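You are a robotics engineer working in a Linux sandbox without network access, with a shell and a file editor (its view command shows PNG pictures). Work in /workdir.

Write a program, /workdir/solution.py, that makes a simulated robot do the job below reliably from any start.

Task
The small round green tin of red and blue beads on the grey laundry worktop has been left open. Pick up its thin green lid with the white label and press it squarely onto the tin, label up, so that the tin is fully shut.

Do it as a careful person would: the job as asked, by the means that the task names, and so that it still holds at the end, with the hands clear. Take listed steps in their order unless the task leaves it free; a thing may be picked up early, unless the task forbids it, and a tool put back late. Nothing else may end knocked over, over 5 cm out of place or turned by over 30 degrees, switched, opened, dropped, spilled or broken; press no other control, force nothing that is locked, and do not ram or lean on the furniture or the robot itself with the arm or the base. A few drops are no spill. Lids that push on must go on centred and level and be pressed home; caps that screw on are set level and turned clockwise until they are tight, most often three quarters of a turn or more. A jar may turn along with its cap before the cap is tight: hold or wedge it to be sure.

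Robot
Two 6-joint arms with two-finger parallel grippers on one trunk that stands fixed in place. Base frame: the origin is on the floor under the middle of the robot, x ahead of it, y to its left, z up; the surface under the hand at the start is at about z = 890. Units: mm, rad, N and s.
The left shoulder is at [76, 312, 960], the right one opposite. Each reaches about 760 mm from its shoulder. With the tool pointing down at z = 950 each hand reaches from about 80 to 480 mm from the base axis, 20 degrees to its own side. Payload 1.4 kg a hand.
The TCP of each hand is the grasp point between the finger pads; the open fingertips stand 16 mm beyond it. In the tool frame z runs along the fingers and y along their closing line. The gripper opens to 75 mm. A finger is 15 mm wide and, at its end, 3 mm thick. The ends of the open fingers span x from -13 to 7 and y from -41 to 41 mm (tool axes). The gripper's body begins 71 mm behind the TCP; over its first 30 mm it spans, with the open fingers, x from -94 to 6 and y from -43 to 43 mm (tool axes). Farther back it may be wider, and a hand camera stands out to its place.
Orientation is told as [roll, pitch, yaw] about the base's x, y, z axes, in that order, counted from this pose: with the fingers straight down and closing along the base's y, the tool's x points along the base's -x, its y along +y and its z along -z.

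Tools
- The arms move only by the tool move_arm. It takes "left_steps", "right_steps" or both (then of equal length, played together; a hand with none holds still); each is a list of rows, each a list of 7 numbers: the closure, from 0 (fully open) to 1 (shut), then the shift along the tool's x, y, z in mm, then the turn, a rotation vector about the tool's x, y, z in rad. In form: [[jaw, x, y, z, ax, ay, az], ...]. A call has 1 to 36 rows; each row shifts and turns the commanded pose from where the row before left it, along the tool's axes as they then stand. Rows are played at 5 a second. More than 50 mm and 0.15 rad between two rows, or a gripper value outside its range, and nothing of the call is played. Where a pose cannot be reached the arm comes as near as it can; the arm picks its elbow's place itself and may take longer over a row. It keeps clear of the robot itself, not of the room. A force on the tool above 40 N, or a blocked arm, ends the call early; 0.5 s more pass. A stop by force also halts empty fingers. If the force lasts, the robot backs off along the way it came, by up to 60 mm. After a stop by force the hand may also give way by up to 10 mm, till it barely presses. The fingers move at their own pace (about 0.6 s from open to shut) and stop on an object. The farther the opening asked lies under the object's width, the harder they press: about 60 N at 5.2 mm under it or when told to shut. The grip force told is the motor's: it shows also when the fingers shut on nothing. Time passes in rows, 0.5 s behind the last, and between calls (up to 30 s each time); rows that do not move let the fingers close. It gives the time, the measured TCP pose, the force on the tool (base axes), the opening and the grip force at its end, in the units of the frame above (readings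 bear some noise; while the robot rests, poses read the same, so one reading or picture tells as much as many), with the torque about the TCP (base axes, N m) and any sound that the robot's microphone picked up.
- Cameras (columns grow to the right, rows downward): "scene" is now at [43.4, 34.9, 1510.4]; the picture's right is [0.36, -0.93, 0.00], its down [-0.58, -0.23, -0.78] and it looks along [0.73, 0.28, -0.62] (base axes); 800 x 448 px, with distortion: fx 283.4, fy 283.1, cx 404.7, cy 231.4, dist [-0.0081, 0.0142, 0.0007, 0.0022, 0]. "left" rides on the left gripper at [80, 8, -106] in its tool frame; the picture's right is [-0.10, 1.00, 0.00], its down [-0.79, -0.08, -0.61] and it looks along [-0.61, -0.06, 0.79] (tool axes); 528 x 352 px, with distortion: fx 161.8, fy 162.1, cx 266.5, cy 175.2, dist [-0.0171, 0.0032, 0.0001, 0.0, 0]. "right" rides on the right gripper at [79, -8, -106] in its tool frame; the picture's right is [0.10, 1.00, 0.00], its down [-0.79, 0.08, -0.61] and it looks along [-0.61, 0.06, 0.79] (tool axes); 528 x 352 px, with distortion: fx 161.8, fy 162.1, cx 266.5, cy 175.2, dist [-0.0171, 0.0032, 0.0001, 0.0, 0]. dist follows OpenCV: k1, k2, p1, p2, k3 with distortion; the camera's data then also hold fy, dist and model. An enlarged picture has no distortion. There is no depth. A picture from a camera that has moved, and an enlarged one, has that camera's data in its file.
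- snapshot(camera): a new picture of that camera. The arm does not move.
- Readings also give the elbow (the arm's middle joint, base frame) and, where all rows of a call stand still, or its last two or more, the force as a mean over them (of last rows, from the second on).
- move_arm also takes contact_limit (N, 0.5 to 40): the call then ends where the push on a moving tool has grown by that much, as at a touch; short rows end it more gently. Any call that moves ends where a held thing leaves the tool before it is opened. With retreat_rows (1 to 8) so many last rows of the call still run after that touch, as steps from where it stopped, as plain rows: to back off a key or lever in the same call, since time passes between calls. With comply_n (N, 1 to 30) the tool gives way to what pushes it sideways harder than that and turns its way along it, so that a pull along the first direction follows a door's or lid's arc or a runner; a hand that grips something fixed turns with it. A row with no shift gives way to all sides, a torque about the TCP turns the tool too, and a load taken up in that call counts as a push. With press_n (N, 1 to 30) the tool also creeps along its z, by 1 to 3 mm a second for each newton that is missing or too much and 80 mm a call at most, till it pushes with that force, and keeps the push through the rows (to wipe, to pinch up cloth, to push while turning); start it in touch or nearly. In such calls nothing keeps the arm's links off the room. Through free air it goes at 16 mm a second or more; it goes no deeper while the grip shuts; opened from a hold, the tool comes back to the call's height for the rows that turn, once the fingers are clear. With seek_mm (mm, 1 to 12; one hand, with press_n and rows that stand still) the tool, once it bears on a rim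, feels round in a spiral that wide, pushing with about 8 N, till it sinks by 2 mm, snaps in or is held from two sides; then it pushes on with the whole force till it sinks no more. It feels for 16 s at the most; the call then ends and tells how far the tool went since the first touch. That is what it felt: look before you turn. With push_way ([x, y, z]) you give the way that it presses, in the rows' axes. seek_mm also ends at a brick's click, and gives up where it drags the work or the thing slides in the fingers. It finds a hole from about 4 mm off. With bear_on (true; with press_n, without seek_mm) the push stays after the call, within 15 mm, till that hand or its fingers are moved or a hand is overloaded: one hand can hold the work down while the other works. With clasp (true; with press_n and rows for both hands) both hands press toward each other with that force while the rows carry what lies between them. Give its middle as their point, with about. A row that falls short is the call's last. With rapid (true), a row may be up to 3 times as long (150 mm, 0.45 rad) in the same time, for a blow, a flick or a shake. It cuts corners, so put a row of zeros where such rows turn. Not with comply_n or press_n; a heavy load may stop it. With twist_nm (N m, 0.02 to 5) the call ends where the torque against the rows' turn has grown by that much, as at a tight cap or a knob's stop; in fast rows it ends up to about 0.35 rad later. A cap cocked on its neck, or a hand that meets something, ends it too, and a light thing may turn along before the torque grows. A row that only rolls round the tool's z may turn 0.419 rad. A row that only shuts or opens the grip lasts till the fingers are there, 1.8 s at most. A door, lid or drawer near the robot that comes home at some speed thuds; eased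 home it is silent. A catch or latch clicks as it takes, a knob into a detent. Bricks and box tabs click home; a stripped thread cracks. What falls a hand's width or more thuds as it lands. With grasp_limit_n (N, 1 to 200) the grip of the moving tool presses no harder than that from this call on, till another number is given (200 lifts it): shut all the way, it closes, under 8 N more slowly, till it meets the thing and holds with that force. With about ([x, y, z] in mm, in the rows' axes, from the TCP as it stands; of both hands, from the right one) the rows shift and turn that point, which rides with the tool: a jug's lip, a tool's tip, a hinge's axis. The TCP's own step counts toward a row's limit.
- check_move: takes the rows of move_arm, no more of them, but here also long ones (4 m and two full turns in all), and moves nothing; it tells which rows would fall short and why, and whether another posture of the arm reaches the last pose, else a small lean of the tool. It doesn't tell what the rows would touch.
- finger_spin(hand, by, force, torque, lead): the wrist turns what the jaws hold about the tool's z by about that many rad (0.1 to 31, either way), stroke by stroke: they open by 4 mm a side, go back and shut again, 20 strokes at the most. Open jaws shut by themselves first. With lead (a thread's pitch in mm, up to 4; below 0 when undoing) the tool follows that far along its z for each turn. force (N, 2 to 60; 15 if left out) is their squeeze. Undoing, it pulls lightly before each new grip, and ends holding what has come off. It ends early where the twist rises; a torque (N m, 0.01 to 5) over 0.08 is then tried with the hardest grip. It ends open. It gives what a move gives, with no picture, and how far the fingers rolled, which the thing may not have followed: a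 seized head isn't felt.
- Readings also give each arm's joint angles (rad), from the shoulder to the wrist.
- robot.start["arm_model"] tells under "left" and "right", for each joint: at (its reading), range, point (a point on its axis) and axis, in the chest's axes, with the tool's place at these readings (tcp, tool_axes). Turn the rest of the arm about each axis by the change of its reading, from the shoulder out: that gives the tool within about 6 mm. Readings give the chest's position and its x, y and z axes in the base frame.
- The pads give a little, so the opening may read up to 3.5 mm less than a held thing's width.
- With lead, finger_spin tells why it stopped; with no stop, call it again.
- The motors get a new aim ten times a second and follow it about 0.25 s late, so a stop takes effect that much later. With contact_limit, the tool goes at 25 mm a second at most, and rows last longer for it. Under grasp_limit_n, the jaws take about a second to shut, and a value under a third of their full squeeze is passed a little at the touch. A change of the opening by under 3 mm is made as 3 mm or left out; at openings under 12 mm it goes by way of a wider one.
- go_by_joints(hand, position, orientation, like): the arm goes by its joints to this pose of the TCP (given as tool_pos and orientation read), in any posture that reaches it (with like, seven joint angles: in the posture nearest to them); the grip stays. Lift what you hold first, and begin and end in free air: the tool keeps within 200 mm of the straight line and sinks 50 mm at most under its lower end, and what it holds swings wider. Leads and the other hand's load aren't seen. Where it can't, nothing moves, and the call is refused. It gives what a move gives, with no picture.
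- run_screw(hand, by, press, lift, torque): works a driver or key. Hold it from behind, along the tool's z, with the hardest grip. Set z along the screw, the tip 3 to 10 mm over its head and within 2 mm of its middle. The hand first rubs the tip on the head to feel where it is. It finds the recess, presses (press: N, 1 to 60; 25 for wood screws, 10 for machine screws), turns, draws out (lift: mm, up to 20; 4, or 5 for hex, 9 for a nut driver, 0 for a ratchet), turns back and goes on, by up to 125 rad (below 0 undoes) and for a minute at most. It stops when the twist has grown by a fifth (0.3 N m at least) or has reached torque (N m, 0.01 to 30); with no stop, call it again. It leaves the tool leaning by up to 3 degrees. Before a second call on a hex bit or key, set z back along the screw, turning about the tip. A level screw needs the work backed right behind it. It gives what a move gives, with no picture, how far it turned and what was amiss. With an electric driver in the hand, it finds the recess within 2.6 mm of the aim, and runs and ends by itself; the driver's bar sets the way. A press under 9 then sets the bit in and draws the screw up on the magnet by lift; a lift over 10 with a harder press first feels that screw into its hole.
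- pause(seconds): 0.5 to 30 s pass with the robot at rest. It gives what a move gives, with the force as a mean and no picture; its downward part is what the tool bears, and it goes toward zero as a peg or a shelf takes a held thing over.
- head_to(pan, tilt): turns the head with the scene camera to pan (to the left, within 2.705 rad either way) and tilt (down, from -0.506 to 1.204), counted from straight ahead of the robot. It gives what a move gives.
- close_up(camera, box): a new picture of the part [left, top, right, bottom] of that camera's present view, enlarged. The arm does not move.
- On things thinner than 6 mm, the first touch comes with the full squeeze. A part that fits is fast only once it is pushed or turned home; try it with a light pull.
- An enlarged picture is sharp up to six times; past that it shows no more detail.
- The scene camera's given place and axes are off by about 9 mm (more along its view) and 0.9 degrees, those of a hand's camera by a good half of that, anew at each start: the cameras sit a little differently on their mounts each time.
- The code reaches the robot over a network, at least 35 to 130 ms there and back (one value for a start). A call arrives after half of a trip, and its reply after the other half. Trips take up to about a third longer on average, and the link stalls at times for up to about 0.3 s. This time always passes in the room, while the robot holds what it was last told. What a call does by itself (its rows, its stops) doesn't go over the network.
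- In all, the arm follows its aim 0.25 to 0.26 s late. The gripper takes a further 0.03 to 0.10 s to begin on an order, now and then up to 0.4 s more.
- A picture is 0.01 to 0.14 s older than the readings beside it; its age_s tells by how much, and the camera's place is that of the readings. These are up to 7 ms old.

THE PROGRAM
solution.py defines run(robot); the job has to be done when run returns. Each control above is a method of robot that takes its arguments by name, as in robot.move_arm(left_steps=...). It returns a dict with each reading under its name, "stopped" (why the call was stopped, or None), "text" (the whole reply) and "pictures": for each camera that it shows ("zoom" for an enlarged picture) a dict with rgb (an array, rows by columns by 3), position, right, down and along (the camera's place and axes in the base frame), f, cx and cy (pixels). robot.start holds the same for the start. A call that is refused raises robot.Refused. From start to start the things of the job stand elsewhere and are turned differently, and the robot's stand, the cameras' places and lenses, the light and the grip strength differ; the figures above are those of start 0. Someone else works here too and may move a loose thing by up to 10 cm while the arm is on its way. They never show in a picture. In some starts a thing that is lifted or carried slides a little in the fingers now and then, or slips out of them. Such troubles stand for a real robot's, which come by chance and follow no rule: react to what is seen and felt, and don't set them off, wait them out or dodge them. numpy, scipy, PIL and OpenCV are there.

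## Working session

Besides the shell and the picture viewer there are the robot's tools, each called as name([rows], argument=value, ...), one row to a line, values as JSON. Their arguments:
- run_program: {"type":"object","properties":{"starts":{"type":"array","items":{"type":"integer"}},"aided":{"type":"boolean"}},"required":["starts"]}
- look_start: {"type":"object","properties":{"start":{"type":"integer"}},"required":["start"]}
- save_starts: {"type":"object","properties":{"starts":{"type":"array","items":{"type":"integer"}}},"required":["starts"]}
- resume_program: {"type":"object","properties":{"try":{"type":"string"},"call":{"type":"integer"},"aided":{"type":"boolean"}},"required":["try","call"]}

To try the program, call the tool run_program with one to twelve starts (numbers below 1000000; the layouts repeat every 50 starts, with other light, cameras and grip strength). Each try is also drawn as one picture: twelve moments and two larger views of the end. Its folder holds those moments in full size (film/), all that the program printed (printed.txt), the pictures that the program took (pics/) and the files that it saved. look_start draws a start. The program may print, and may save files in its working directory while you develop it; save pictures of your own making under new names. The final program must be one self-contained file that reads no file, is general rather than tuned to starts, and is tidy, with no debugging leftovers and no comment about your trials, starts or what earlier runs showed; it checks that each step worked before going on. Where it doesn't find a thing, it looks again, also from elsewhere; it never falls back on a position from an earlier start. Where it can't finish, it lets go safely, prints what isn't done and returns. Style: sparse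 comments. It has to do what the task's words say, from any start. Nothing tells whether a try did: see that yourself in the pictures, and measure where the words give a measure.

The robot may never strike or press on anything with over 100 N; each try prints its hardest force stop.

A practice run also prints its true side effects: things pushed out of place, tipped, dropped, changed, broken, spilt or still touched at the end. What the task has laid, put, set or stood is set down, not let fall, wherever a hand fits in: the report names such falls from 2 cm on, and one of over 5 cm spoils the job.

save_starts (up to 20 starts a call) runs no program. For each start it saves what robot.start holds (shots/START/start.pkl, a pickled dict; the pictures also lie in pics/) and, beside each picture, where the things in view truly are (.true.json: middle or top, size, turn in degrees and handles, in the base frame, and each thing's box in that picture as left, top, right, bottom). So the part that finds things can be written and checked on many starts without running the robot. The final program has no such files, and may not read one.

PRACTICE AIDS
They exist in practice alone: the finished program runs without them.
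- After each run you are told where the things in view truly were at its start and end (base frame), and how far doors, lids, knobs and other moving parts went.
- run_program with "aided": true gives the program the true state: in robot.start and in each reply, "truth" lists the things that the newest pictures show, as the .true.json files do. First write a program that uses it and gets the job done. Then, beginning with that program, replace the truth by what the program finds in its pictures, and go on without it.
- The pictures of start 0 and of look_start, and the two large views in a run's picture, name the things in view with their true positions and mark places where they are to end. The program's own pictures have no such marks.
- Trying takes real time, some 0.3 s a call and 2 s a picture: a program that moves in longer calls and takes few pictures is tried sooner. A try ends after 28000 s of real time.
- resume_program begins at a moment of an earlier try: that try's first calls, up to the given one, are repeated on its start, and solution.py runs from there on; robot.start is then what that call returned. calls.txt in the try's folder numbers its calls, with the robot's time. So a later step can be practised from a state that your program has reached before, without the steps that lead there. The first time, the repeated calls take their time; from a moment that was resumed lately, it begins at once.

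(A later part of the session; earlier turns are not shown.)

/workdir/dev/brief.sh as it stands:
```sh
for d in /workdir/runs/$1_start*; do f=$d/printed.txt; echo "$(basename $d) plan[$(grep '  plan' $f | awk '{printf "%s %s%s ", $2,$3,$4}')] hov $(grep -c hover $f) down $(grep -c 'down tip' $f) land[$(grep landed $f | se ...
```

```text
                                                                                                                                                                                                                                                                                                                                                                                                                                                                                                                                                                                                                                                                                                                                                                                                                                                                                                                                                                                                                                                                                                                                                                                                                                                                                                                                                                                                                                                                                                                                                                                                                                                                                                                                                                                                                                                                                                                                                                                                                                                                                                                                           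                                                                                                                                                                                                                                                                                                                                                                                                       .

start 22: the program ran to its end; ended at 83 s after 68 calls; force stops 0; side effects: none; picture: runs/031_start22/film.png
truly, at the start (base frame, mm): small notions tin middle [626.0, -121.0, 899.0], turned 124.0 degrees; washing machine power button middle [354.0, -250.0, 760.0], slid to -0.0 (shut 0.0, open 2.0); washing machine start button middle [354.0, -355.0, 760.0], slid to -0.0 (shut 0.0, open 2.0); washing machine program dial middle [346.0, -95.0, 776.0], turned to -0.0 degrees (shut 0.0, open 315.0); washing machine soap drawer middle [437.0, 86.0, 770.0], slid to 0.0 (shut 0.0, open 200.0); thimble middle [567.0, -200.0, 900.0], turned 90.0 degrees; sock middle [597.0, 395.0, 895.0], its own corners (two of the hem, then the upper outer ends) [[749.0, 513.0, 899.0], [547.0, 470.0, 892.0], [482.0, 232.0, 893.0], [561.0, 218.0, 894.0]], the middle of its top edge [626.0, 438.0, 892.0], 100% lying open; notions tin lid middle [520.0, 70.0, 892.0], turned 90.0 degrees
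truly, at the end (base frame, mm): small notions tin middle [625.0, -122.0, 899.0], turned 124.0 degrees; washing machine soap drawer middle [437.0, 86.0, 770.0], slid to 0.0 (shut 0.0, open 200.0); thimble middle [567.0, -200.0, 900.0], turned 90.0 degrees; washing machine start button middle [354.0, -355.0, 760.0], slid to -0.0 (shut 0.0, open 2.0); washing machine power button middle [354.0, -250.0, 760.0], slid to -0.0 (shut 0.0, open 2.0); sock middle [597.0, 395.0, 895.0], its own corners (two of the hem, then the upper outer ends) [[749.0, 513.0, 899.0], [547.0, 470.0, 892.0], [482.0, 232.0, 893.0], [561.0, 218.0, 894.0]], the middle of its top edge [626.0, 438.0, 892.0], 100% lying open; washing machine program dial middle [346.0, -95.0, 776.0], turned to -0.0 degrees (shut 0.0, open 315.0); notions tin lid middle [625.0, -122.0, 911.0], turned 67.0 degrees
truly, parts that move: washing machine power button slides from 0 (shut) to 2 (open) mm: -0 at the start, -0 to -0 on the way, -0 at the end; washing machine start button slides from 0 (shut) to 2 (open) mm: -0 at the start, -0 to -0 on the way, -0 at the end; washing machine program dial turns from 0 (shut) to 315 (open) degrees: -0 at the start, -0 to -0 on the way, -0 at the end; washing machine soap drawer slides from 0 (shut) to 200 (open) mm: 0 at the start, 0 to 0 on the way, 0 at the end; washer water valve turns from 0 (shut) to 90 (open) degrees: 0 at the start, 0 to 0 on the way, 0 at the end
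9
The lid has snapped home and the tin is shut.
                                                                                                                                                                                                                                                                                                                                                                                                                                                                                                                                                                                                                                                                                                                                                                                                                                                                                                                                                                                                                                                                                                                                                                                                                                                                                                                                                                                                                                                                                                                                                                                                                                                                                                                                                                                                                                                                                                                                                                                                                                                                                                                                                                                                                                                                                                                                                                                                                                                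                                                                                                  .

start 24: the program ran to its end; ended at 289 s after 256 calls; force stops 0; side effects: none; picture: runs/031_start24/film.png
truly, at the start (base frame, mm): small notions tin middle [513.0, -56.0, 899.0], turned -75.0 degrees; washing machine power button middle [404.0, -250.0, 760.0], slid to -0.0 (shut 0.0, open 2.0); washing machine start button middle [404.0, -355.0, 760.0], slid to -0.0 (shut 0.0, open 2.0); washing machine program dial middle [396.0, -95.0, 776.0], turned to -0.0 degrees (shut 0.0, open 315.0); washing machine soap drawer middle [487.0, 86.0, 770.0], slid to 0.0 (shut 0.0, open 200.0); thimble middle [617.0, -200.0, 900.0], turned 90.0 degrees; sock middle [647.0, 395.0, 895.0], its own corners (two of the hem, then the upper outer ends) [[799.0, 513.0, 899.0], [597.0, 470.0, 892.0], [532.0, 232.0, 893.0], [611.0, 218.0, 894.0]], the middle of its top edge [676.0, 438.0, 892.0], 100% lying open; notions tin lid middle [570.0, 70.0, 892.0], turned 90.0 degrees
truly, at the end (base frame, mm): small notions tin middle [513.0, -56.0, 899.0], turned -75.0 degrees; washing machine power button middle [404.0, -250.0, 760.0], slid to -0.0 (shut 0.0, open 2.0); washing machine start button middle [404.0, -355.0, 760.0], slid to -0.0 (shut 0.0, open 2.0); washing machine program dial middle [396.0, -95.0, 776.0], turned to -0.0 degrees (shut 0.0, open 315.0); thimble middle [617.0, -200.0, 900.0], turned 90.0 degrees; sock middle [647.0, 395.0, 895.0], its own corners (two of the hem, then the upper outer ends) [[799.0, 513.0, 899.0], [597.0, 470.0, 892.0], [532.0, 232.0, 893.0], [611.0, 218.0, 894.0]], the middle of its top edge [676.0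, 438.0, 892.0], 100% lying open; washing machine soap drawer middle [487.0, 86.0, 770.0], slid to 0.0 (shut 0.0, open 200.0); notions tin lid middle [663.0, 57.0, 892.0], turned 93.0 degrees
truly, parts that move: washing machine power button slides from 0 (shut) to 2 (open) mm: -0 at the start, -0 to -0 on the way, -0 at the end; washing machine start button slides from 0 (shut) to 2 (open) mm: -0 at the start, -0 to -0 on the way, -0 at the end; washing machine program dial turns from 0 (shut) to 315 (open) degrees: -0 at the start, -0 to -0 on the way, -0 at the end; washing machine soap drawer slides from 0 (shut) to 200 (open) mm: 0 at the start, 0 to 0 on the way, 0 at the end; washer water valve turns from 0 (shut) to 90 (open) degrees: 0 at the start, 0 to 0 on the way, 0 at the end
: the lid could not be pressed home on the tin.
                                                                                                                                                                                                                                                                                                                                                                                                                                                                                                                                                                                                                                                                                                                                                                                                                                                                                                                                                                                                                                                                                                                                                                                                                                                                                                                                                                                                                                                                                                                                                                                                            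                                                                                                                                                                                                                                                                                                                                                                                                                                                                                                                                                                                                                                                                                                                                                                                                                                                                                                                                      .

start 25: the program ran to its end; ended at 127 s after 118 calls; force stops 0; side effects: none; picture: runs/031_start25/film.png
truly, at the start (base frame, mm): small notions tin middle [369.0, -78.0, 899.0], turned 170.0 degrees; thimble middle [517.0, -250.0, 900.0], turned 90.0 degrees; washing machine power button middle [304.0, -300.0, 760.0], slid to -0.0 (shut 0.0, open 2.0); laundry capsule middle [795.0, -233.0, 898.0], turned 151.0 degrees; sock middle [547.0, 345.0, 895.0], its own corners (two of the hem, then the upper outer ends) [[699.0, 463.0, 899.0], [497.0, 420.0, 892.0], [432.0, 182.0, 893.0], [511.0, 168.0, 894.0]], the middle of its top edge [576.0, 388.0, 892.0], 100% lying open; notions tin lid middle [470.0, 20.0, 892.0], turned 90.0 degrees; washing machine start button middle [304.0, -405.0, 760.0], slid to -0.0 (shut 0.0, open 2.0); laundry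 capsule middle [793.0, -172.0, 899.0], turned 131.0 degrees; washing machine program dial middle [296.0, -145.0, 776.0], turned to -0.0 degrees (shut 0.0, open 315.0); laundry capsule middle [800.0, -107.0, 898.0], turned 111.0 degrees; laundry capsule middle [793.0, -50.0, 899.0], turned 90.0 degrees; washing machine soap drawer middle [387.0, 36.0, 770.0], slid to 0.0 (shut 0.0, open 200.0)
truly, at the end (base frame, mm): small notions tin middle [370.0, -78.0, 899.0], turned 170.0 degrees; thimble middle [517.0, -250.0, 900.0], turned 90.0 degrees; notions tin lid middle [370.0, -78.0, 911.0], turned 90.0 degrees; washing machine power button middle [304.0, -300.0, 760.0], slid to -0.0 (shut 0.0, open 2.0); washing machine start button middle [304.0, -405.0, 760.0], slid to -0.0 (shut 0.0, open 2.0); washing machine program dial middle [296.0, -145.0, 776.0], turned to -0.0 degrees (shut 0.0, open 315.0); sock middle [547.0, 345.0, 895.0], its own corners (two of the hem, then the upper outer ends) [[699.0, 463.0, 899.0], [497.0, 420.0, 892.0], [432.0, 182.0, 893.0], [511.0, 168.0, 894.0]], the middle of its top edge [576.0, 388.0, 892.0], 100% lying open
truly, parts that move: washing machine power button slides from 0 (shut) to 2 (open) mm: -0 at the start, -0 to -0 on the way, -0 at the end; washing machine start button slides from 0 (shut) to 2 (open) mm: -0 at the start, -0 to -0 on the way, -0 at the end; washing machine program dial turns from 0 (shut) to 315 (open) degrees: -0 at the start, -0 to -0 on the way, -0 at the end; washing machine soap drawer slides from 0 (shut) to 200 (open) mm: 0 at the start, 0 to 0 on the way, 0 at the end; washer water valve turns from 0 (shut) to 90 (open) degrees: 0 at the start, 0 to 0 on the way, 0 at the end
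4
The lid has snapped home and the tin is shut.
                                                                                                                                                                                                                                                                                                                                                                                                                                                                                                                                                                                                                                                                                                                                                                                                                                                                                                                                                                                                                                                                                                                                                                                                                                                                                                                                                                                                                                                                                                                                                                                                                                                                                                                                                                                                                                                                                                                                                                                                                                                                                                                                                                                                                                                                                                                                                                                                                                                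                                                                                                  .

start 27: the program ran to its end; ended at 75 s after 60 calls; force stops 0; side effects: none; picture: runs/031_start27/film.png
truly, at the start (base frame, mm): small notions tin middle [462.0, -140.0, 899.0], turned 118.0 degrees; thimble middle [517.0, -250.0, 900.0], turned 90.0 degrees; sock middle [547.0, 345.0, 895.0], its own corners (two of the hem, then the upper outer ends) [[699.0, 463.0, 899.0], [497.0, 420.0, 892.0], [432.0, 182.0, 893.0], [511.0, 168.0, 894.0]], the middle of its top edge [576.0, 388.0, 892.0], 100% lying open; washing machine power button middle [304.0, -300.0, 760.0], slid to -0.0 (shut 0.0, open 2.0); laundry capsule middle [795.0, -233.0, 898.0], turned 151.0 degrees; laundry capsule middle [793.0, -172.0, 899.0], turned 131.0 degrees; notions tin lid middle [470.0, 20.0, 892.0], turned 90.0 degrees; washing machine program dial middle [296.0, -145.0, 776.0], turned to -0.0 degrees (shut 0.0, open 315.0); washing machine soap drawer middle [387.0, 36.0, 770.0], slid to 0.0 (shut 0.0, open 200.0); laundry capsule middle [800.0, -107.0, 898.0], turned 111.0 degrees; laundry capsule middle [793.0, -50.0, 899.0], turned 90.0 degrees
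truly, at the end (base frame, mm): small notions tin middle [464.0, -140.0, 899.0], turned 117.0 degrees; thimble middle [517.0, -250.0, 900.0], turned 90.0 degrees; notions tin lid middle [464.0, -140.0, 911.0], turned 72.0 degrees; sock middle [547.0, 345.0, 895.0], its own corners (two of the hem, then the upper outer ends) [[699.0, 463.0, 899.0], [497.0, 420.0, 892.0], [432.0, 182.0, 893.0], [511.0, 168.0, 894.0]], the middle of its top edge [576.0, 388.0, 892.0], 100% lying open; washing machine power button middle [304.0, -300.0, 760.0], slid to -0.0 (shut 0.0, open 2.0); washing machine start button middle [304.0, -405.0, 760.0], slid to -0.0 (shut 0.0, open 2.0); washing machine program dial middle [296.0, -145.0, 776.0], turned to -0.0 degrees (shut 0.0, open 315.0); washing machine soap drawer middle [387.0, 36.0, 770.0], slid to 0.0 (shut 0.0, open 200.0)
truly, parts that move: washing machine power button slides from 0 (shut) to 2 (open) mm: -0 at the start, -0 to -0 on the way, -0 at the end; washing machine program dial turns from 0 (shut) to 315 (open) degrees: -0 at the start, -0 to -0 on the way, -0 at the end; washing machine soap drawer slides from 0 (shut) to 200 (open) mm: 0 at the start, 0 to 0 on the way, 0 at the end; washing machine start button slides from 0 (shut) to 2 (open) mm: -0 at the start, -0 to -0 on the way, -0 at the end; washer water valve turns from 0 (shut) to 90 (open) degrees: 0 at the start, 0 to 0 on the way, 0 at the end
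3
The lid has snapped home and the tin is shut.
                                                                                                                                                                                                                                                                                                                                                                                                                                                                                                                                                                                                                                                                                                                                                                                                                                                                                                                                                                                                                                                                                                                                                                                                                                                                                                                                                                                                                                                                                                                                                                                                                                                                                                                                                                                                                                                                                                                                                                                                                                                                                                                                                                                                                                                                                                                                                                                                                                                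                                                                                                  .

start 28: the program ran to its end; ended at 79 s after 63 calls; force stops 0; side effects: none; picture: runs/031_start28/film.png
truly, at the start (base frame, mm): small notions tin middle [526.0, -122.0, 899.0], turned 7.0 degrees; thimble middle [517.0, -200.0, 900.0], turned 90.0 degrees; sock middle [547.0, 395.0, 895.0], its own corners (two of the hem, then the upper outer ends) [[699.0, 513.0, 899.0], [497.0, 470.0, 892.0], [432.0, 232.0, 893.0], [511.0, 218.0, 894.0]], the middle of its top edge [576.0, 438.0, 892.0], 100% lying open; notions tin lid middle [470.0, 70.0, 892.0], turned 90.0 degrees; washing machine power button middle [304.0, -250.0, 760.0], slid to -0.0 (shut 0.0, open 2.0); washing machine start button middle [304.0, -355.0, 760.0], slid to -0.0 (shut 0.0, open 2.0); washing machine soap drawer middle [387.0, 86.0, 770.0], slid to 0.0 (shut 0.0, open 200.0); laundry capsule middle [795.0, -183.0, 898.0], turned 151.0 degrees; laundry capsule middle [793.0, -122.0, 899.0], turned 131.0 degrees; washing machine program dial middle [296.0, -95.0, 776.0], turned to -0.0 degrees (shut 0.0, open 315.0); laundry capsule middle [800.0, -57.0, 898.0], turned 111.0 degrees; laundry capsule middle [793.0, 0.0, 899.0], turned 90.0 degrees
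truly, at the end (base frame, mm): small notions tin middle [526.0, -122.0, 899.0], turned 7.0 degrees; thimble middle [517.0, -200.0, 900.0], turned 90.0 degrees; sock middle [547.0, 395.0, 895.0], its own corners (two of the hem, then the upper outer ends) [[699.0, 513.0, 899.0], [497.0, 470.0, 892.0], [432.0, 232.0, 893.0], [511.0, 218.0, 894.0]], the middle of its top edge [576.0, 438.0, 892.0], 100% lying open; washing machine start button middle [304.0, -355.0, 760.0], slid to -0.0 (shut 0.0, open 2.0); notions tin lid middle [526.0, -122.0, 911.0], turned 69.0 degrees; washing machine power button middle [304.0, -250.0, 760.0], slid to -0.0 (shut 0.0, open 2.0); washing machine soap drawer middle [387.0, 86.0, 770.0], slid to 0.0 (shut 0.0, open 200.0); washing machine program dial middle [296.0, -95.0, 776.0], turned to -0.0 degrees (shut 0.0, open 315.0)
truly, parts that move: washing machine power button slides from 0 (shut) to 2 (open) mm: -0 at the start, -0 to -0 on the way, -0 at the end; washing machine start button slides from 0 (shut) to 2 (open) mm: -0 at the start, -0 to -0 on the way, -0 at the end; washing machine soap drawer slides from 0 (shut) to 200 (open) mm: 0 at the start, 0 to 0 on the way, 0 at the end; washing machine program dial turns from 0 (shut) to 315 (open) degrees: -0 at the start, -0 to -0 on the way, -0 at the end; washer water valve turns from 0 (shut) to 90 (open) degrees: 0 at the start, 0 to 0 on the way, 0 at the end
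2
The lid has snapped home and the tin is shut.
                                                                                                                                                                                                                                                                                                                                                                                                                                                                                                                                                                                                                                                                                                                                                                                                                                                                                                                                                                                                                                                                                                                                                                                                                                                                                                                                                                                                                                                                                                                                                                                                                                                                                                                                                                                                                                                                                                                                                                                                                                                                                                                                                                                                                                                                                                                                                                                                                                                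                                                                                                  .
```

```bash
cd /workdir/dev; sh brief.sh 031
```

```text
031_start10 plan[right [28.0.] ] hov 7 down 3 land[[-0.4 -0.  -1.1] 0.84  ] press[17 ] along -0.5 side -0.0 w 0.2 tilt 0.1 0.96
  mount: no tips
031_start14 plan[right [28.0.] ] hov 5 down 4 land[[-0.6 -0.1 -1. ] 0.76  ] press[17 22 26 ] along -0.2 side -0.0 w 0.1 tilt 0.4 0.93
031_start15 plan[right [34.0.] ] hov 4 down 2 land[[ 0.4 -0.1 -1.4] 0.9  ] press[17 22 ] along 0.1 side 0.1 w 0.1 tilt 0.4 0.89
031_start17 plan[left [33.0.] ] hov 7 down 3 land[[-0.8  0.  -0.8] 0.88  ] press[17 22 ] along 0.0 side 0.1 w -0.0 tilt 0.3 0.9
031_start18 plan[right [39.0.] right [40.0.] ] hov 11 down 6 land[[-0.4 -0.1 -1.4] 0.7  ] press[17 ] along 0.8 side 0.0 w -0.2 tilt 0.1 0.94
   # 40.3 stopped in row 8 (right hand): the held thing left the tool; the commanded pose is now the measured one
Starting over: the right arm did not finish a move (stopped in row 8 (right hand): the held thing left the tool; the commanded pose is now t
031_start20 plan[right [28.0.] ] hov 8 down 3 land[[-0.6 -0.1 -0.7] 0.84  ] press[17 22 ] along -0.4 side -0.0 w 0.2 tilt 0.1 0.91
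031_start21 plan[right [35.0.] ] hov 5 down 4 land[[ 0.7  0.  -1.7] 0.64  ] press[17 ] along 0.8 side 0.1 w -0.1 tilt 0.2 0.83
031_start22 plan[right [34.0.] ] hov 7 down 4 land[[-0.   0.  -1.3] 0.81  ] press[17 22 ] along -0.4 side 0.0 w 0.2 tilt 0.5 0.9
031_start24 plan[left [30.0.] left [30.0.] left [30.0.] left [34.0.] left [37.0.] left [40.0.] ] hov 14 down 19 land[] press[] 
  mount: no tips
  mount: no tips
  mount: no tips
  mount: no tips
Starting over: the lid is not in the fingers.
  mount: no tips
  mount: no tips
  mount: no tips
  mount: no tips
Starting over: the lid is not in the fingers.
  mount: no tips
  mount: no tips
  mount: no tips
  mount: no tips
Starting over: the lid is not in the fingers.
  mount: no tips
  mount: no tips
  mount: no tips
  mount: no tips
Starting over: the lid is not in the fingers.
  mount: no tips
  mount: no tips
  mount: no tips
  mount: no tips
Starting over: the lid is not in the fingers.
  mount: no tips
  mount: no tips
  mount: no tips
  mount: no tips
Starting over: the lid is not in the fingers.
Not done: the lid could not be pressed home on the tin.
031_start25 plan[right [28.0.] right [28.0.] ] hov 11 down 6 land[[ 1.5 -0.2 -2.6] 0.79  ] press[17 22 ] along 0.6 side -0.0 w -0.1 tilt 0.3 0.94
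Starting over: the lid sits badly in the fingers.
031_start27 plan[right [28.0.] ] hov 4 down 3 land[[-0.8  0.  -0.7] 0.83  ] press[17 22 26 ] along -0.6 side 0.0 w 0.3 tilt 0.8 0.93
031_start28 plan[right [28.0.] ] hov 6 down 2 land[[-0.1  0.1 -0.9] 0.88  ] press[17 22 26 ] along -0.1 side -0.0 w 0.0 tilt 0.3 0.82
```

```bash
cd /workdir/dev; wc -l p1_vision.py p2_arm.py p3_job.py; cat p1_vision.py
```

```text
  311 p1_vision.py
  377 p2_arm.py
  418 p3_job.py
 1106 total
"""Pick up the green lid and press it onto the tin of beads.

Lengths are in mm. A pose is a pair (rotation matrix, position). The lid's and
the tin's own frames have their origin in the middle of their top face, z up.
"""
from collections import namedtuple
from contextlib import suppress

import cv2
import numpy as np
from scipy import ndimage, stats
from scipy.spatial.transform import Rotation

TABLE_Z = 890.0
LID_R, LID_H = 30.0, 5.0
TIN_R, TIN_H = 28.0, 18.0
FACETS = 20
LABEL = np.array([20.05, 8.08])
UP = np.array([0.0, 0.0, 1.0])

Pose = namedtuple("Pose", "R p")


def turn(vector):
    return cv2.Rodrigues(np.asarray(vector, float))[0]


def rotvec(R):
    return Rotation.from_matrix(R).as_rotvec()


def unit(v):
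    return v / (np.linalg.norm(v, axis=-1, keepdims=True) + 1e-12)


def angle(a, b):
    return np.arctan2(np.linalg.norm(np.cross(a, b)), a @ b)


def aligning(a, b):
    """The shortest rotation that takes direction a to direction b."""
    return turn(unit(np.cross(a, b)) * angle(a, b))


def chain(a, b):
    return Pose(a.R @ b.R, a.R @ b.p + a.p)


def inverse(a):
    return Pose(a.R.T, -a.R.T @ a.p)


def apply(a, points):
    return points @ a.R.T + a.p


def ring(radius, z, n=FACETS):
    a = np.arange(n) * 2 * np.pi / n
    return np.c_[radius * np.cos(a), radius * np.sin(a), np.full(n, z)]


def bevelled(radius, height, bevel):
    """The top and the wall, without the dark underside."""
    return np.vstack([ring(radius - bevel, 0), ring(radius, -bevel), ring(radius, bevel - height)])


BODIES = {"lid": bevelled(LID_R, LID_H, 1.25), "tin": bevelled(TIN_R, TIN_H, 1.45)}
BEADS = ring(26.25, 0.05, 60)
LABEL_CORNERS = np.c_[np.array([[1, 1], [-1, 1], [-1, -1], [1, -1]]) * LABEL, np.full(4, 0.25)]


# ---------------------------------------------------------------- seeing

class View:
    """One picture with its colour classes; 3D points are in the camera's frame."""

    def __init__(self, picture):
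        self.picture = picture  # dbg
        rgb = picture["rgb"].astype(np.float32)
        self.size = np.array(rgb.shape[1::-1])
        self.f = np.array([picture["f"], picture.get("fy", picture["f"])])
        self.centre = np.array([picture["cx"], picture["cy"]])
        axes = np.c_[picture["right"], picture["down"], picture["along"]]
        self.camera = Pose(turn(rotvec(axes)), np.array(picture["position"], float))
        soft = cv2.GaussianBlur(rgb, (0, 0), 0.9)
        few = soft[::4, ::4].reshape(-1, 3)
        grey = few[(np.ptp(few, axis=1) < 0.09 * few.sum(1)) & (few.sum(1) > 170)]
        white = np.median(grey, axis=0) if len(grey) > 50 else np.full(3, 128.0)
        gain = (white.mean() / white).astype(np.float32)
        self.rgb = rgb * gain
        r, g, b = np.moveaxis(soft * gain, 2, 0)
        total = r + g + b + 25
        self.light = (r + g + b) / np.float32(white.sum())
        self.green = np.minimum(g - 0.6 * r - 0.4 * b, 3 * (g - np.maximum(r, b))) / total
        self.teal = (b - r) / total
        self.bead = (np.maximum(r, b) - g - 3 * np.maximum(g - b - 3, 0)) / total

    def project(self, points):
        return points[..., :2] / points[..., 2:] * self.f + self.centre

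    def ray(self, pixels):
        xy = (np.asarray(pixels, float) - self.centre) / self.f
        return np.concatenate([xy, np.ones_like(xy[..., :1])], axis=-1)

    def inside(self, pixels, margin=0):
        return np.all((pixels >= margin) & (pixels <= self.size - 1 - margin), axis=-1)

    def profiles(self, image, pixels, normals, offsets):
        at = (pixels[:, None] + normals[:, None] * np.asarray(offsets)[None, :, None]).astype(np.float32)
        return cv2.remap(np.asarray(image, np.float32), at[..., 0], at[..., 1], cv2.INTER_LINEAR,
                         borderMode=cv2.BORDER_REPLICATE)

    def mask(self, kind):
        if kind == "beads":
            return self.bead > 0.06
        green = (self.green > 0.035) & (self.teal < 0.13)
        if kind == "green":
            return green
        if kind == "black":
            return (self.light < 0.3) & ~green & (self.bead < 0.06)
        return ~green & (self.bead < 0.06)

    def class_edges(self, mask, pixels, normals, reach):
        """Offsets along the normals at which the mask is left, and whether it is."""
        offsets = np.arange(-reach - 3, reach + 3.1)
        rows = self.profiles(mask, pixels, normals, offsets)
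        step = rows[:, :-5] + rows[:, 1:-4] + rows[:, 2:-3] - rows[:, 3:-2] - rows[:, 4:-1] - rows[:, 5:]
        where = offsets[2:-3] + 0.5
        best = (step - abs(where) / reach).argmax(1)
        return where[best], step[np.arange(len(rows)), best] > 1.5

    def sharp_edges(self, pixels, normals, reach=2.0, hue_only=False):
        """Sub-pixel offsets of the steepest change of colour, and its size."""
        offsets = np.arange(-reach - 1.5, reach + 1.6, 0.5)
        along = normals[:, ::-1] * [1, -1]
        rows = sum(self.profiles(self.rgb, pixels + k * along, normals, offsets) for k in (-1, 0, 1)) / 3
        rows = np.where(np.reshape(hue_only, (-1, 1, 1)), rows @ np.array([[-0.6], [1.0], [-0.4]]), rows)
        change = rows[:, :3].mean(1) - rows[:, -3:].mean(1)
        slope = -ndimage.gaussian_filter1d((rows * unit(change)[:, None]).sum(2), 1.3, axis=1, order=1)
        i = slope[:, 3:-3].argmax(1) + 3
        a, b, c = (slope[np.arange(len(i)), i + k] for k in (-1, 0, 1))
        shift = np.clip((a - c) / np.minimum(a - 2 * b + c, -1e-6), -2, 2)
        return offsets[i] + 0.25 * shift, np.linalg.norm(change, axis=1)


def blobs(mask, least):
    found = cv2.findContours(mask.astype(np.uint8), cv2.RETR_LIST, cv2.CHAIN_APPROX_NONE)[0]
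    found = [c for c in found if -cv2.contourArea(c, True) >= least]
    return sorted(found, key=cv2.contourArea, reverse=True)[:40]


def filled(view, outline, grow=0):
    image = np.zeros(view.size[::-1], np.uint8)
    hull = cv2.convexHull(np.round(outline).astype(np.int32))
    cv2.fillConvexPoly(image, hull, 1)
    if grow:
        cv2.polylines(image, [hull], True, 1, 2 * int(grow))
    return image > 0


def label_outlines(view):
    """Pale patches with green around them."""
    green = view.mask("green")
    within = np.zeros_like(green)
    for outline in blobs(green, 20):
        within |= filled(view, outline)
    pale = ndimage.binary_erosion(within) & view.mask("pale")
    found = []
    for outline in blobs(ndimage.binary_opening(pale, np.ones((2, 2))), 4):
        patch = filled(view, outline)
        around = filled(view, outline, max(2, 0.06 * np.sqrt(patch.sum()))) & ~patch
        if green[around].mean() > 0.6 and np.percentile(view.light[patch], 70) > 1.2 * np.median(view.light[around]):
            found.append(outline[:, 0].astype(float))
    return found


def bead_outlines(view):
    """Patches of red and blue beside some green."""
    green = view.mask("green")
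    found = []
    for outline in blobs(view.mask("beads"), 12):
        patch = filled(view, outline)
        tint = view.teal[patch]
        around = filled(view, outline, max(3, 0.15 * np.sqrt(patch.sum()))) & ~patch
        if tint.min() < -0.1 and tint.max() > -0.02 and np.ptp(tint) > 0.15 and green[around].mean() > 0.04:
            found.append(outline[:, 0].astype(float))
    return found


OUTLINES = {"lid": label_outlines, "tin": bead_outlines}


def silhouette(view, pose, body, spacing=3.0):
    """Evenly spread points of a convex body's outline, and their outward normals in the picture."""
    pixels = view.project(apply(pose, body))
    order = cv2.convexHull(pixels.astype(np.float32), returnPoints=False)[:, 0]
    a, b = order, np.roll(order, -1)
    sides = pixels[b] - pixels[a]
    lengths = np.linalg.norm(sides, axis=1)
    ends = np.cumsum(lengths)
    along = np.linspace(0, ends[-1], int(np.clip(ends[-1] / spacing, 24, 320)), endpoint=False) + 0.5
    i = np.minimum(np.searchsorted(ends, along), len(ends) - 1)
    share = (1 - (ends[i] - along) / np.maximum(lengths[i], 1e-9))[:, None]
    return body[a[i]] * (1 - share) + body[b[i]] * share, unit(sides[i] @ np.array([[0, -1], [1, 0]]))


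def track(view, pose, kind, up, hidden, reaches):
    """Fit the lid or the tin to the picture's edges. Returns the share of edges that agree, and the pose.

    up is the expected normal and hidden marks covered pixels. Each of the reaches is one pass that
    seeks the edges so many pixels away; 0 is a sub-pixel pass.
    """
    green, black = view.mask("green"), view.mask("black")
    body = BODIES[kind]
    parts = [(body, green, "near"), (body[FACETS:2 * FACETS], green, "crease")]
    if kind == "lid":
        # Seen at a low angle, the lid's top mirrors the room and loses its colour.
        parts += [(LABEL_CORNERS, ~green & ~black, "all"), (body, green | black, "far"), (body[:FACETS], green, "crease")]
    else:
        parts += [(BEADS, view.mask("beads") | black, "all")]
    for reach in reaches:
        if not 60 < pose.p[2] < LID_R * view.f[0] / 30:
            return 0.0, pose
        eye = inverse(pose).p
        samples = []
        for part, mask, which in parts:
            if reach and which == "crease":
                continue
            P, n = silhouette(view, pose, part)
            px = view.project(apply(pose, P))
            facing = unit(P[:, :2]) @ unit(eye[:2]) - np.hypot(*P.T[:2]) / np.hypot(*eye[:2])
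            clear = {"all": True, "far": facing < -0.3, "near": facing >= -0.3, "crease": facing > 0}[which]
            clear &= view.inside(px, 4) & (view.profiles(hidden, px, n, [-3, 0, 3]).max(1) < 0.5)
            foot = P[:, 2] < body[-1, 2] + 0.01
            wall = (P[:, 2] < body[FACETS, 2] - 0.01) & ~foot
            if reach:
                offset, found = view.class_edges(mask, px, n, reach)
            else:
                offset, contrast = view.sharp_edges(px, n, hue_only=foot)
                beside = [-3, 3] if which == "crease" else [-5, -3, -2]
                found = (contrast > 8) & (view.profiles(mask, px, n, beside).max(1) > 0.5)
            backed = view.profiles(black, px, n, [3, 6]).min(1) > 0.5
            weight = np.select([wall, foot], [0.15, 0.4], 1.0) * clear
            samples.append((P, n, px + n * offset[:, None], weight * (found & ~backed), weight * (1 - 0.6 * backed)))
        P, n, edge, weight, expected = map(np.concatenate, zip(*samples))
        if np.count_nonzero(weight) < 20:
            return 0.0, pose
        prior = np.array([0.02, 0.02, 0.02, 60, 60, 1e4 if reach and kind == "tin" else 1])
        for _ in range(4):
            X = apply(pose, P)
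            miss = ((edge - view.project(X)) * n).sum(1)
            pull = n * view.f / X[:, 2:]
            pull = np.c_[pull, -(pull * X[:, :2]).sum(1) / X[:, 2]]
            J = np.c_[pull, np.cross(P, pull @ pose.R)]
            root = np.sqrt(weight) / (1 + (miss / max(0.5 * reach, 0.6)) ** 2)
            lean = np.r_[0, 0, 0, np.cross(UP, pose.R.T @ up)]
            step = np.linalg.lstsq(np.vstack([J * root[:, None], np.diag(prior)]),
                                   np.r_[miss * root, prior * lean], rcond=None)[0]
            pose = Pose(pose.R @ turn(step[3:]), pose.p + step[:3])
    return (weight * (abs(miss) < 1.2)).sum() / expected.sum(), pose


def lid_guesses(view, up, hidden):
    """Poses that put the label's corners on those of a pale patch."""
    guesses = []
    for outline in label_outlines(view)[:2]:
        hull = cv2.convexHull(outline.astype(np.float32))
        quads = (cv2.approxPolyDP(hull, slack * cv2.arcLength(hull, True), True)[:, 0]
                 for slack in np.arange(0.01, 0.12, 0.005))
        for quad in [q for q in quads if len(q) == 4][:1]:
            for order in ([3, 2, 1, 0], [0, 3, 2, 1]):
                _, turns, shifts, _ = cv2.solvePnPGeneric(LABEL_CORNERS, view.ray(quad[order])[:, :2].copy(),
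                                                          np.eye(3), None, flags=cv2.SOLVEPNP_IPPE)
                guesses += [Pose(turn(r.ravel()), t.ravel()) for r, t in zip(turns, shifts) if np.isfinite(r).all()]
    return sorted((g for g in guesses if angle(g.R[:, 2], up) < 1.0), key=lambda g: angle(g.R[:, 2], up))[:3]


def tin_guesses(view, up, hidden):
    """Poses that put the beads' edge, or the tin's foot, on the near side of a patch as wide as it."""
    whole = ndimage.binary_closing(view.mask("green") | view.mask("beads"), iterations=2) & ~hidden
    rims = [(outline, BEADS[0, 0], 0) for outline in bead_outlines(view)[:1]]
    rims += [(outline[:, 0], TIN_R - 0.5, -BODIES["tin"][-1, 2]) for outline in blobs(whole, 600)[:2]]
    guesses = []
    for outline, radius, depth in rims:
        rays = unit(view.ray(outline))
        across = unit(np.cross(rays.mean(0), up))
        ahead = np.cross(up, across)
        sideways = rays @ across
        distance = 2 * radius / np.ptp(sideways)
        nearest = rays[np.arctan2(rays @ up, rays @ ahead).argmin()]
        nearest = unit(nearest + across * ((sideways.min() + sideways.max()) / 2 - nearest @ across))
        rim = nearest * (distance - radius * nearest @ ahead - 0.5 * depth * nearest @ up)
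        guesses.append(Pose(aligning(UP, up), rim + radius * ahead + depth * up))
    return guesses


def find(view, kind, up, guess=None, cover=None):
    """The pose of the lid or the tin in the camera's frame, or None. cover is the pose of a lid in front."""
    hidden = np.zeros(view.size[::-1], bool)
    if cover:
        hidden = filled(view, view.project(apply(cover, BODIES["lid"])), 3)
    fits = [track(view, guess, kind, up, hidden, (0, 0, 0, 0))] if guess else []
    for start in ([guess] if guess else []) + (lid_guesses if kind == "lid" else tin_guesses)(view, up, hidden):
        _, rough = track(view, start, kind, up, hidden, (16, 8, 5, 3))
        for spin in [0] if kind == "lid" else np.arange(3) * 2 * np.pi / (3 * FACETS):
            fits.append(track(view, Pose(rough.R @ turn(UP * spin), rough.p), kind, up, hidden, (0, 0, 0, 0)))
        if max(share for share, _ in fits) > 0.75:
            break
    share, pose = max(fits, key=lambda fit: fit[0], default=(0, None))
    find.share = share  # dbg
    return pose if share > (0.4 if guess and kind == "lid" else 0.5) else None
```

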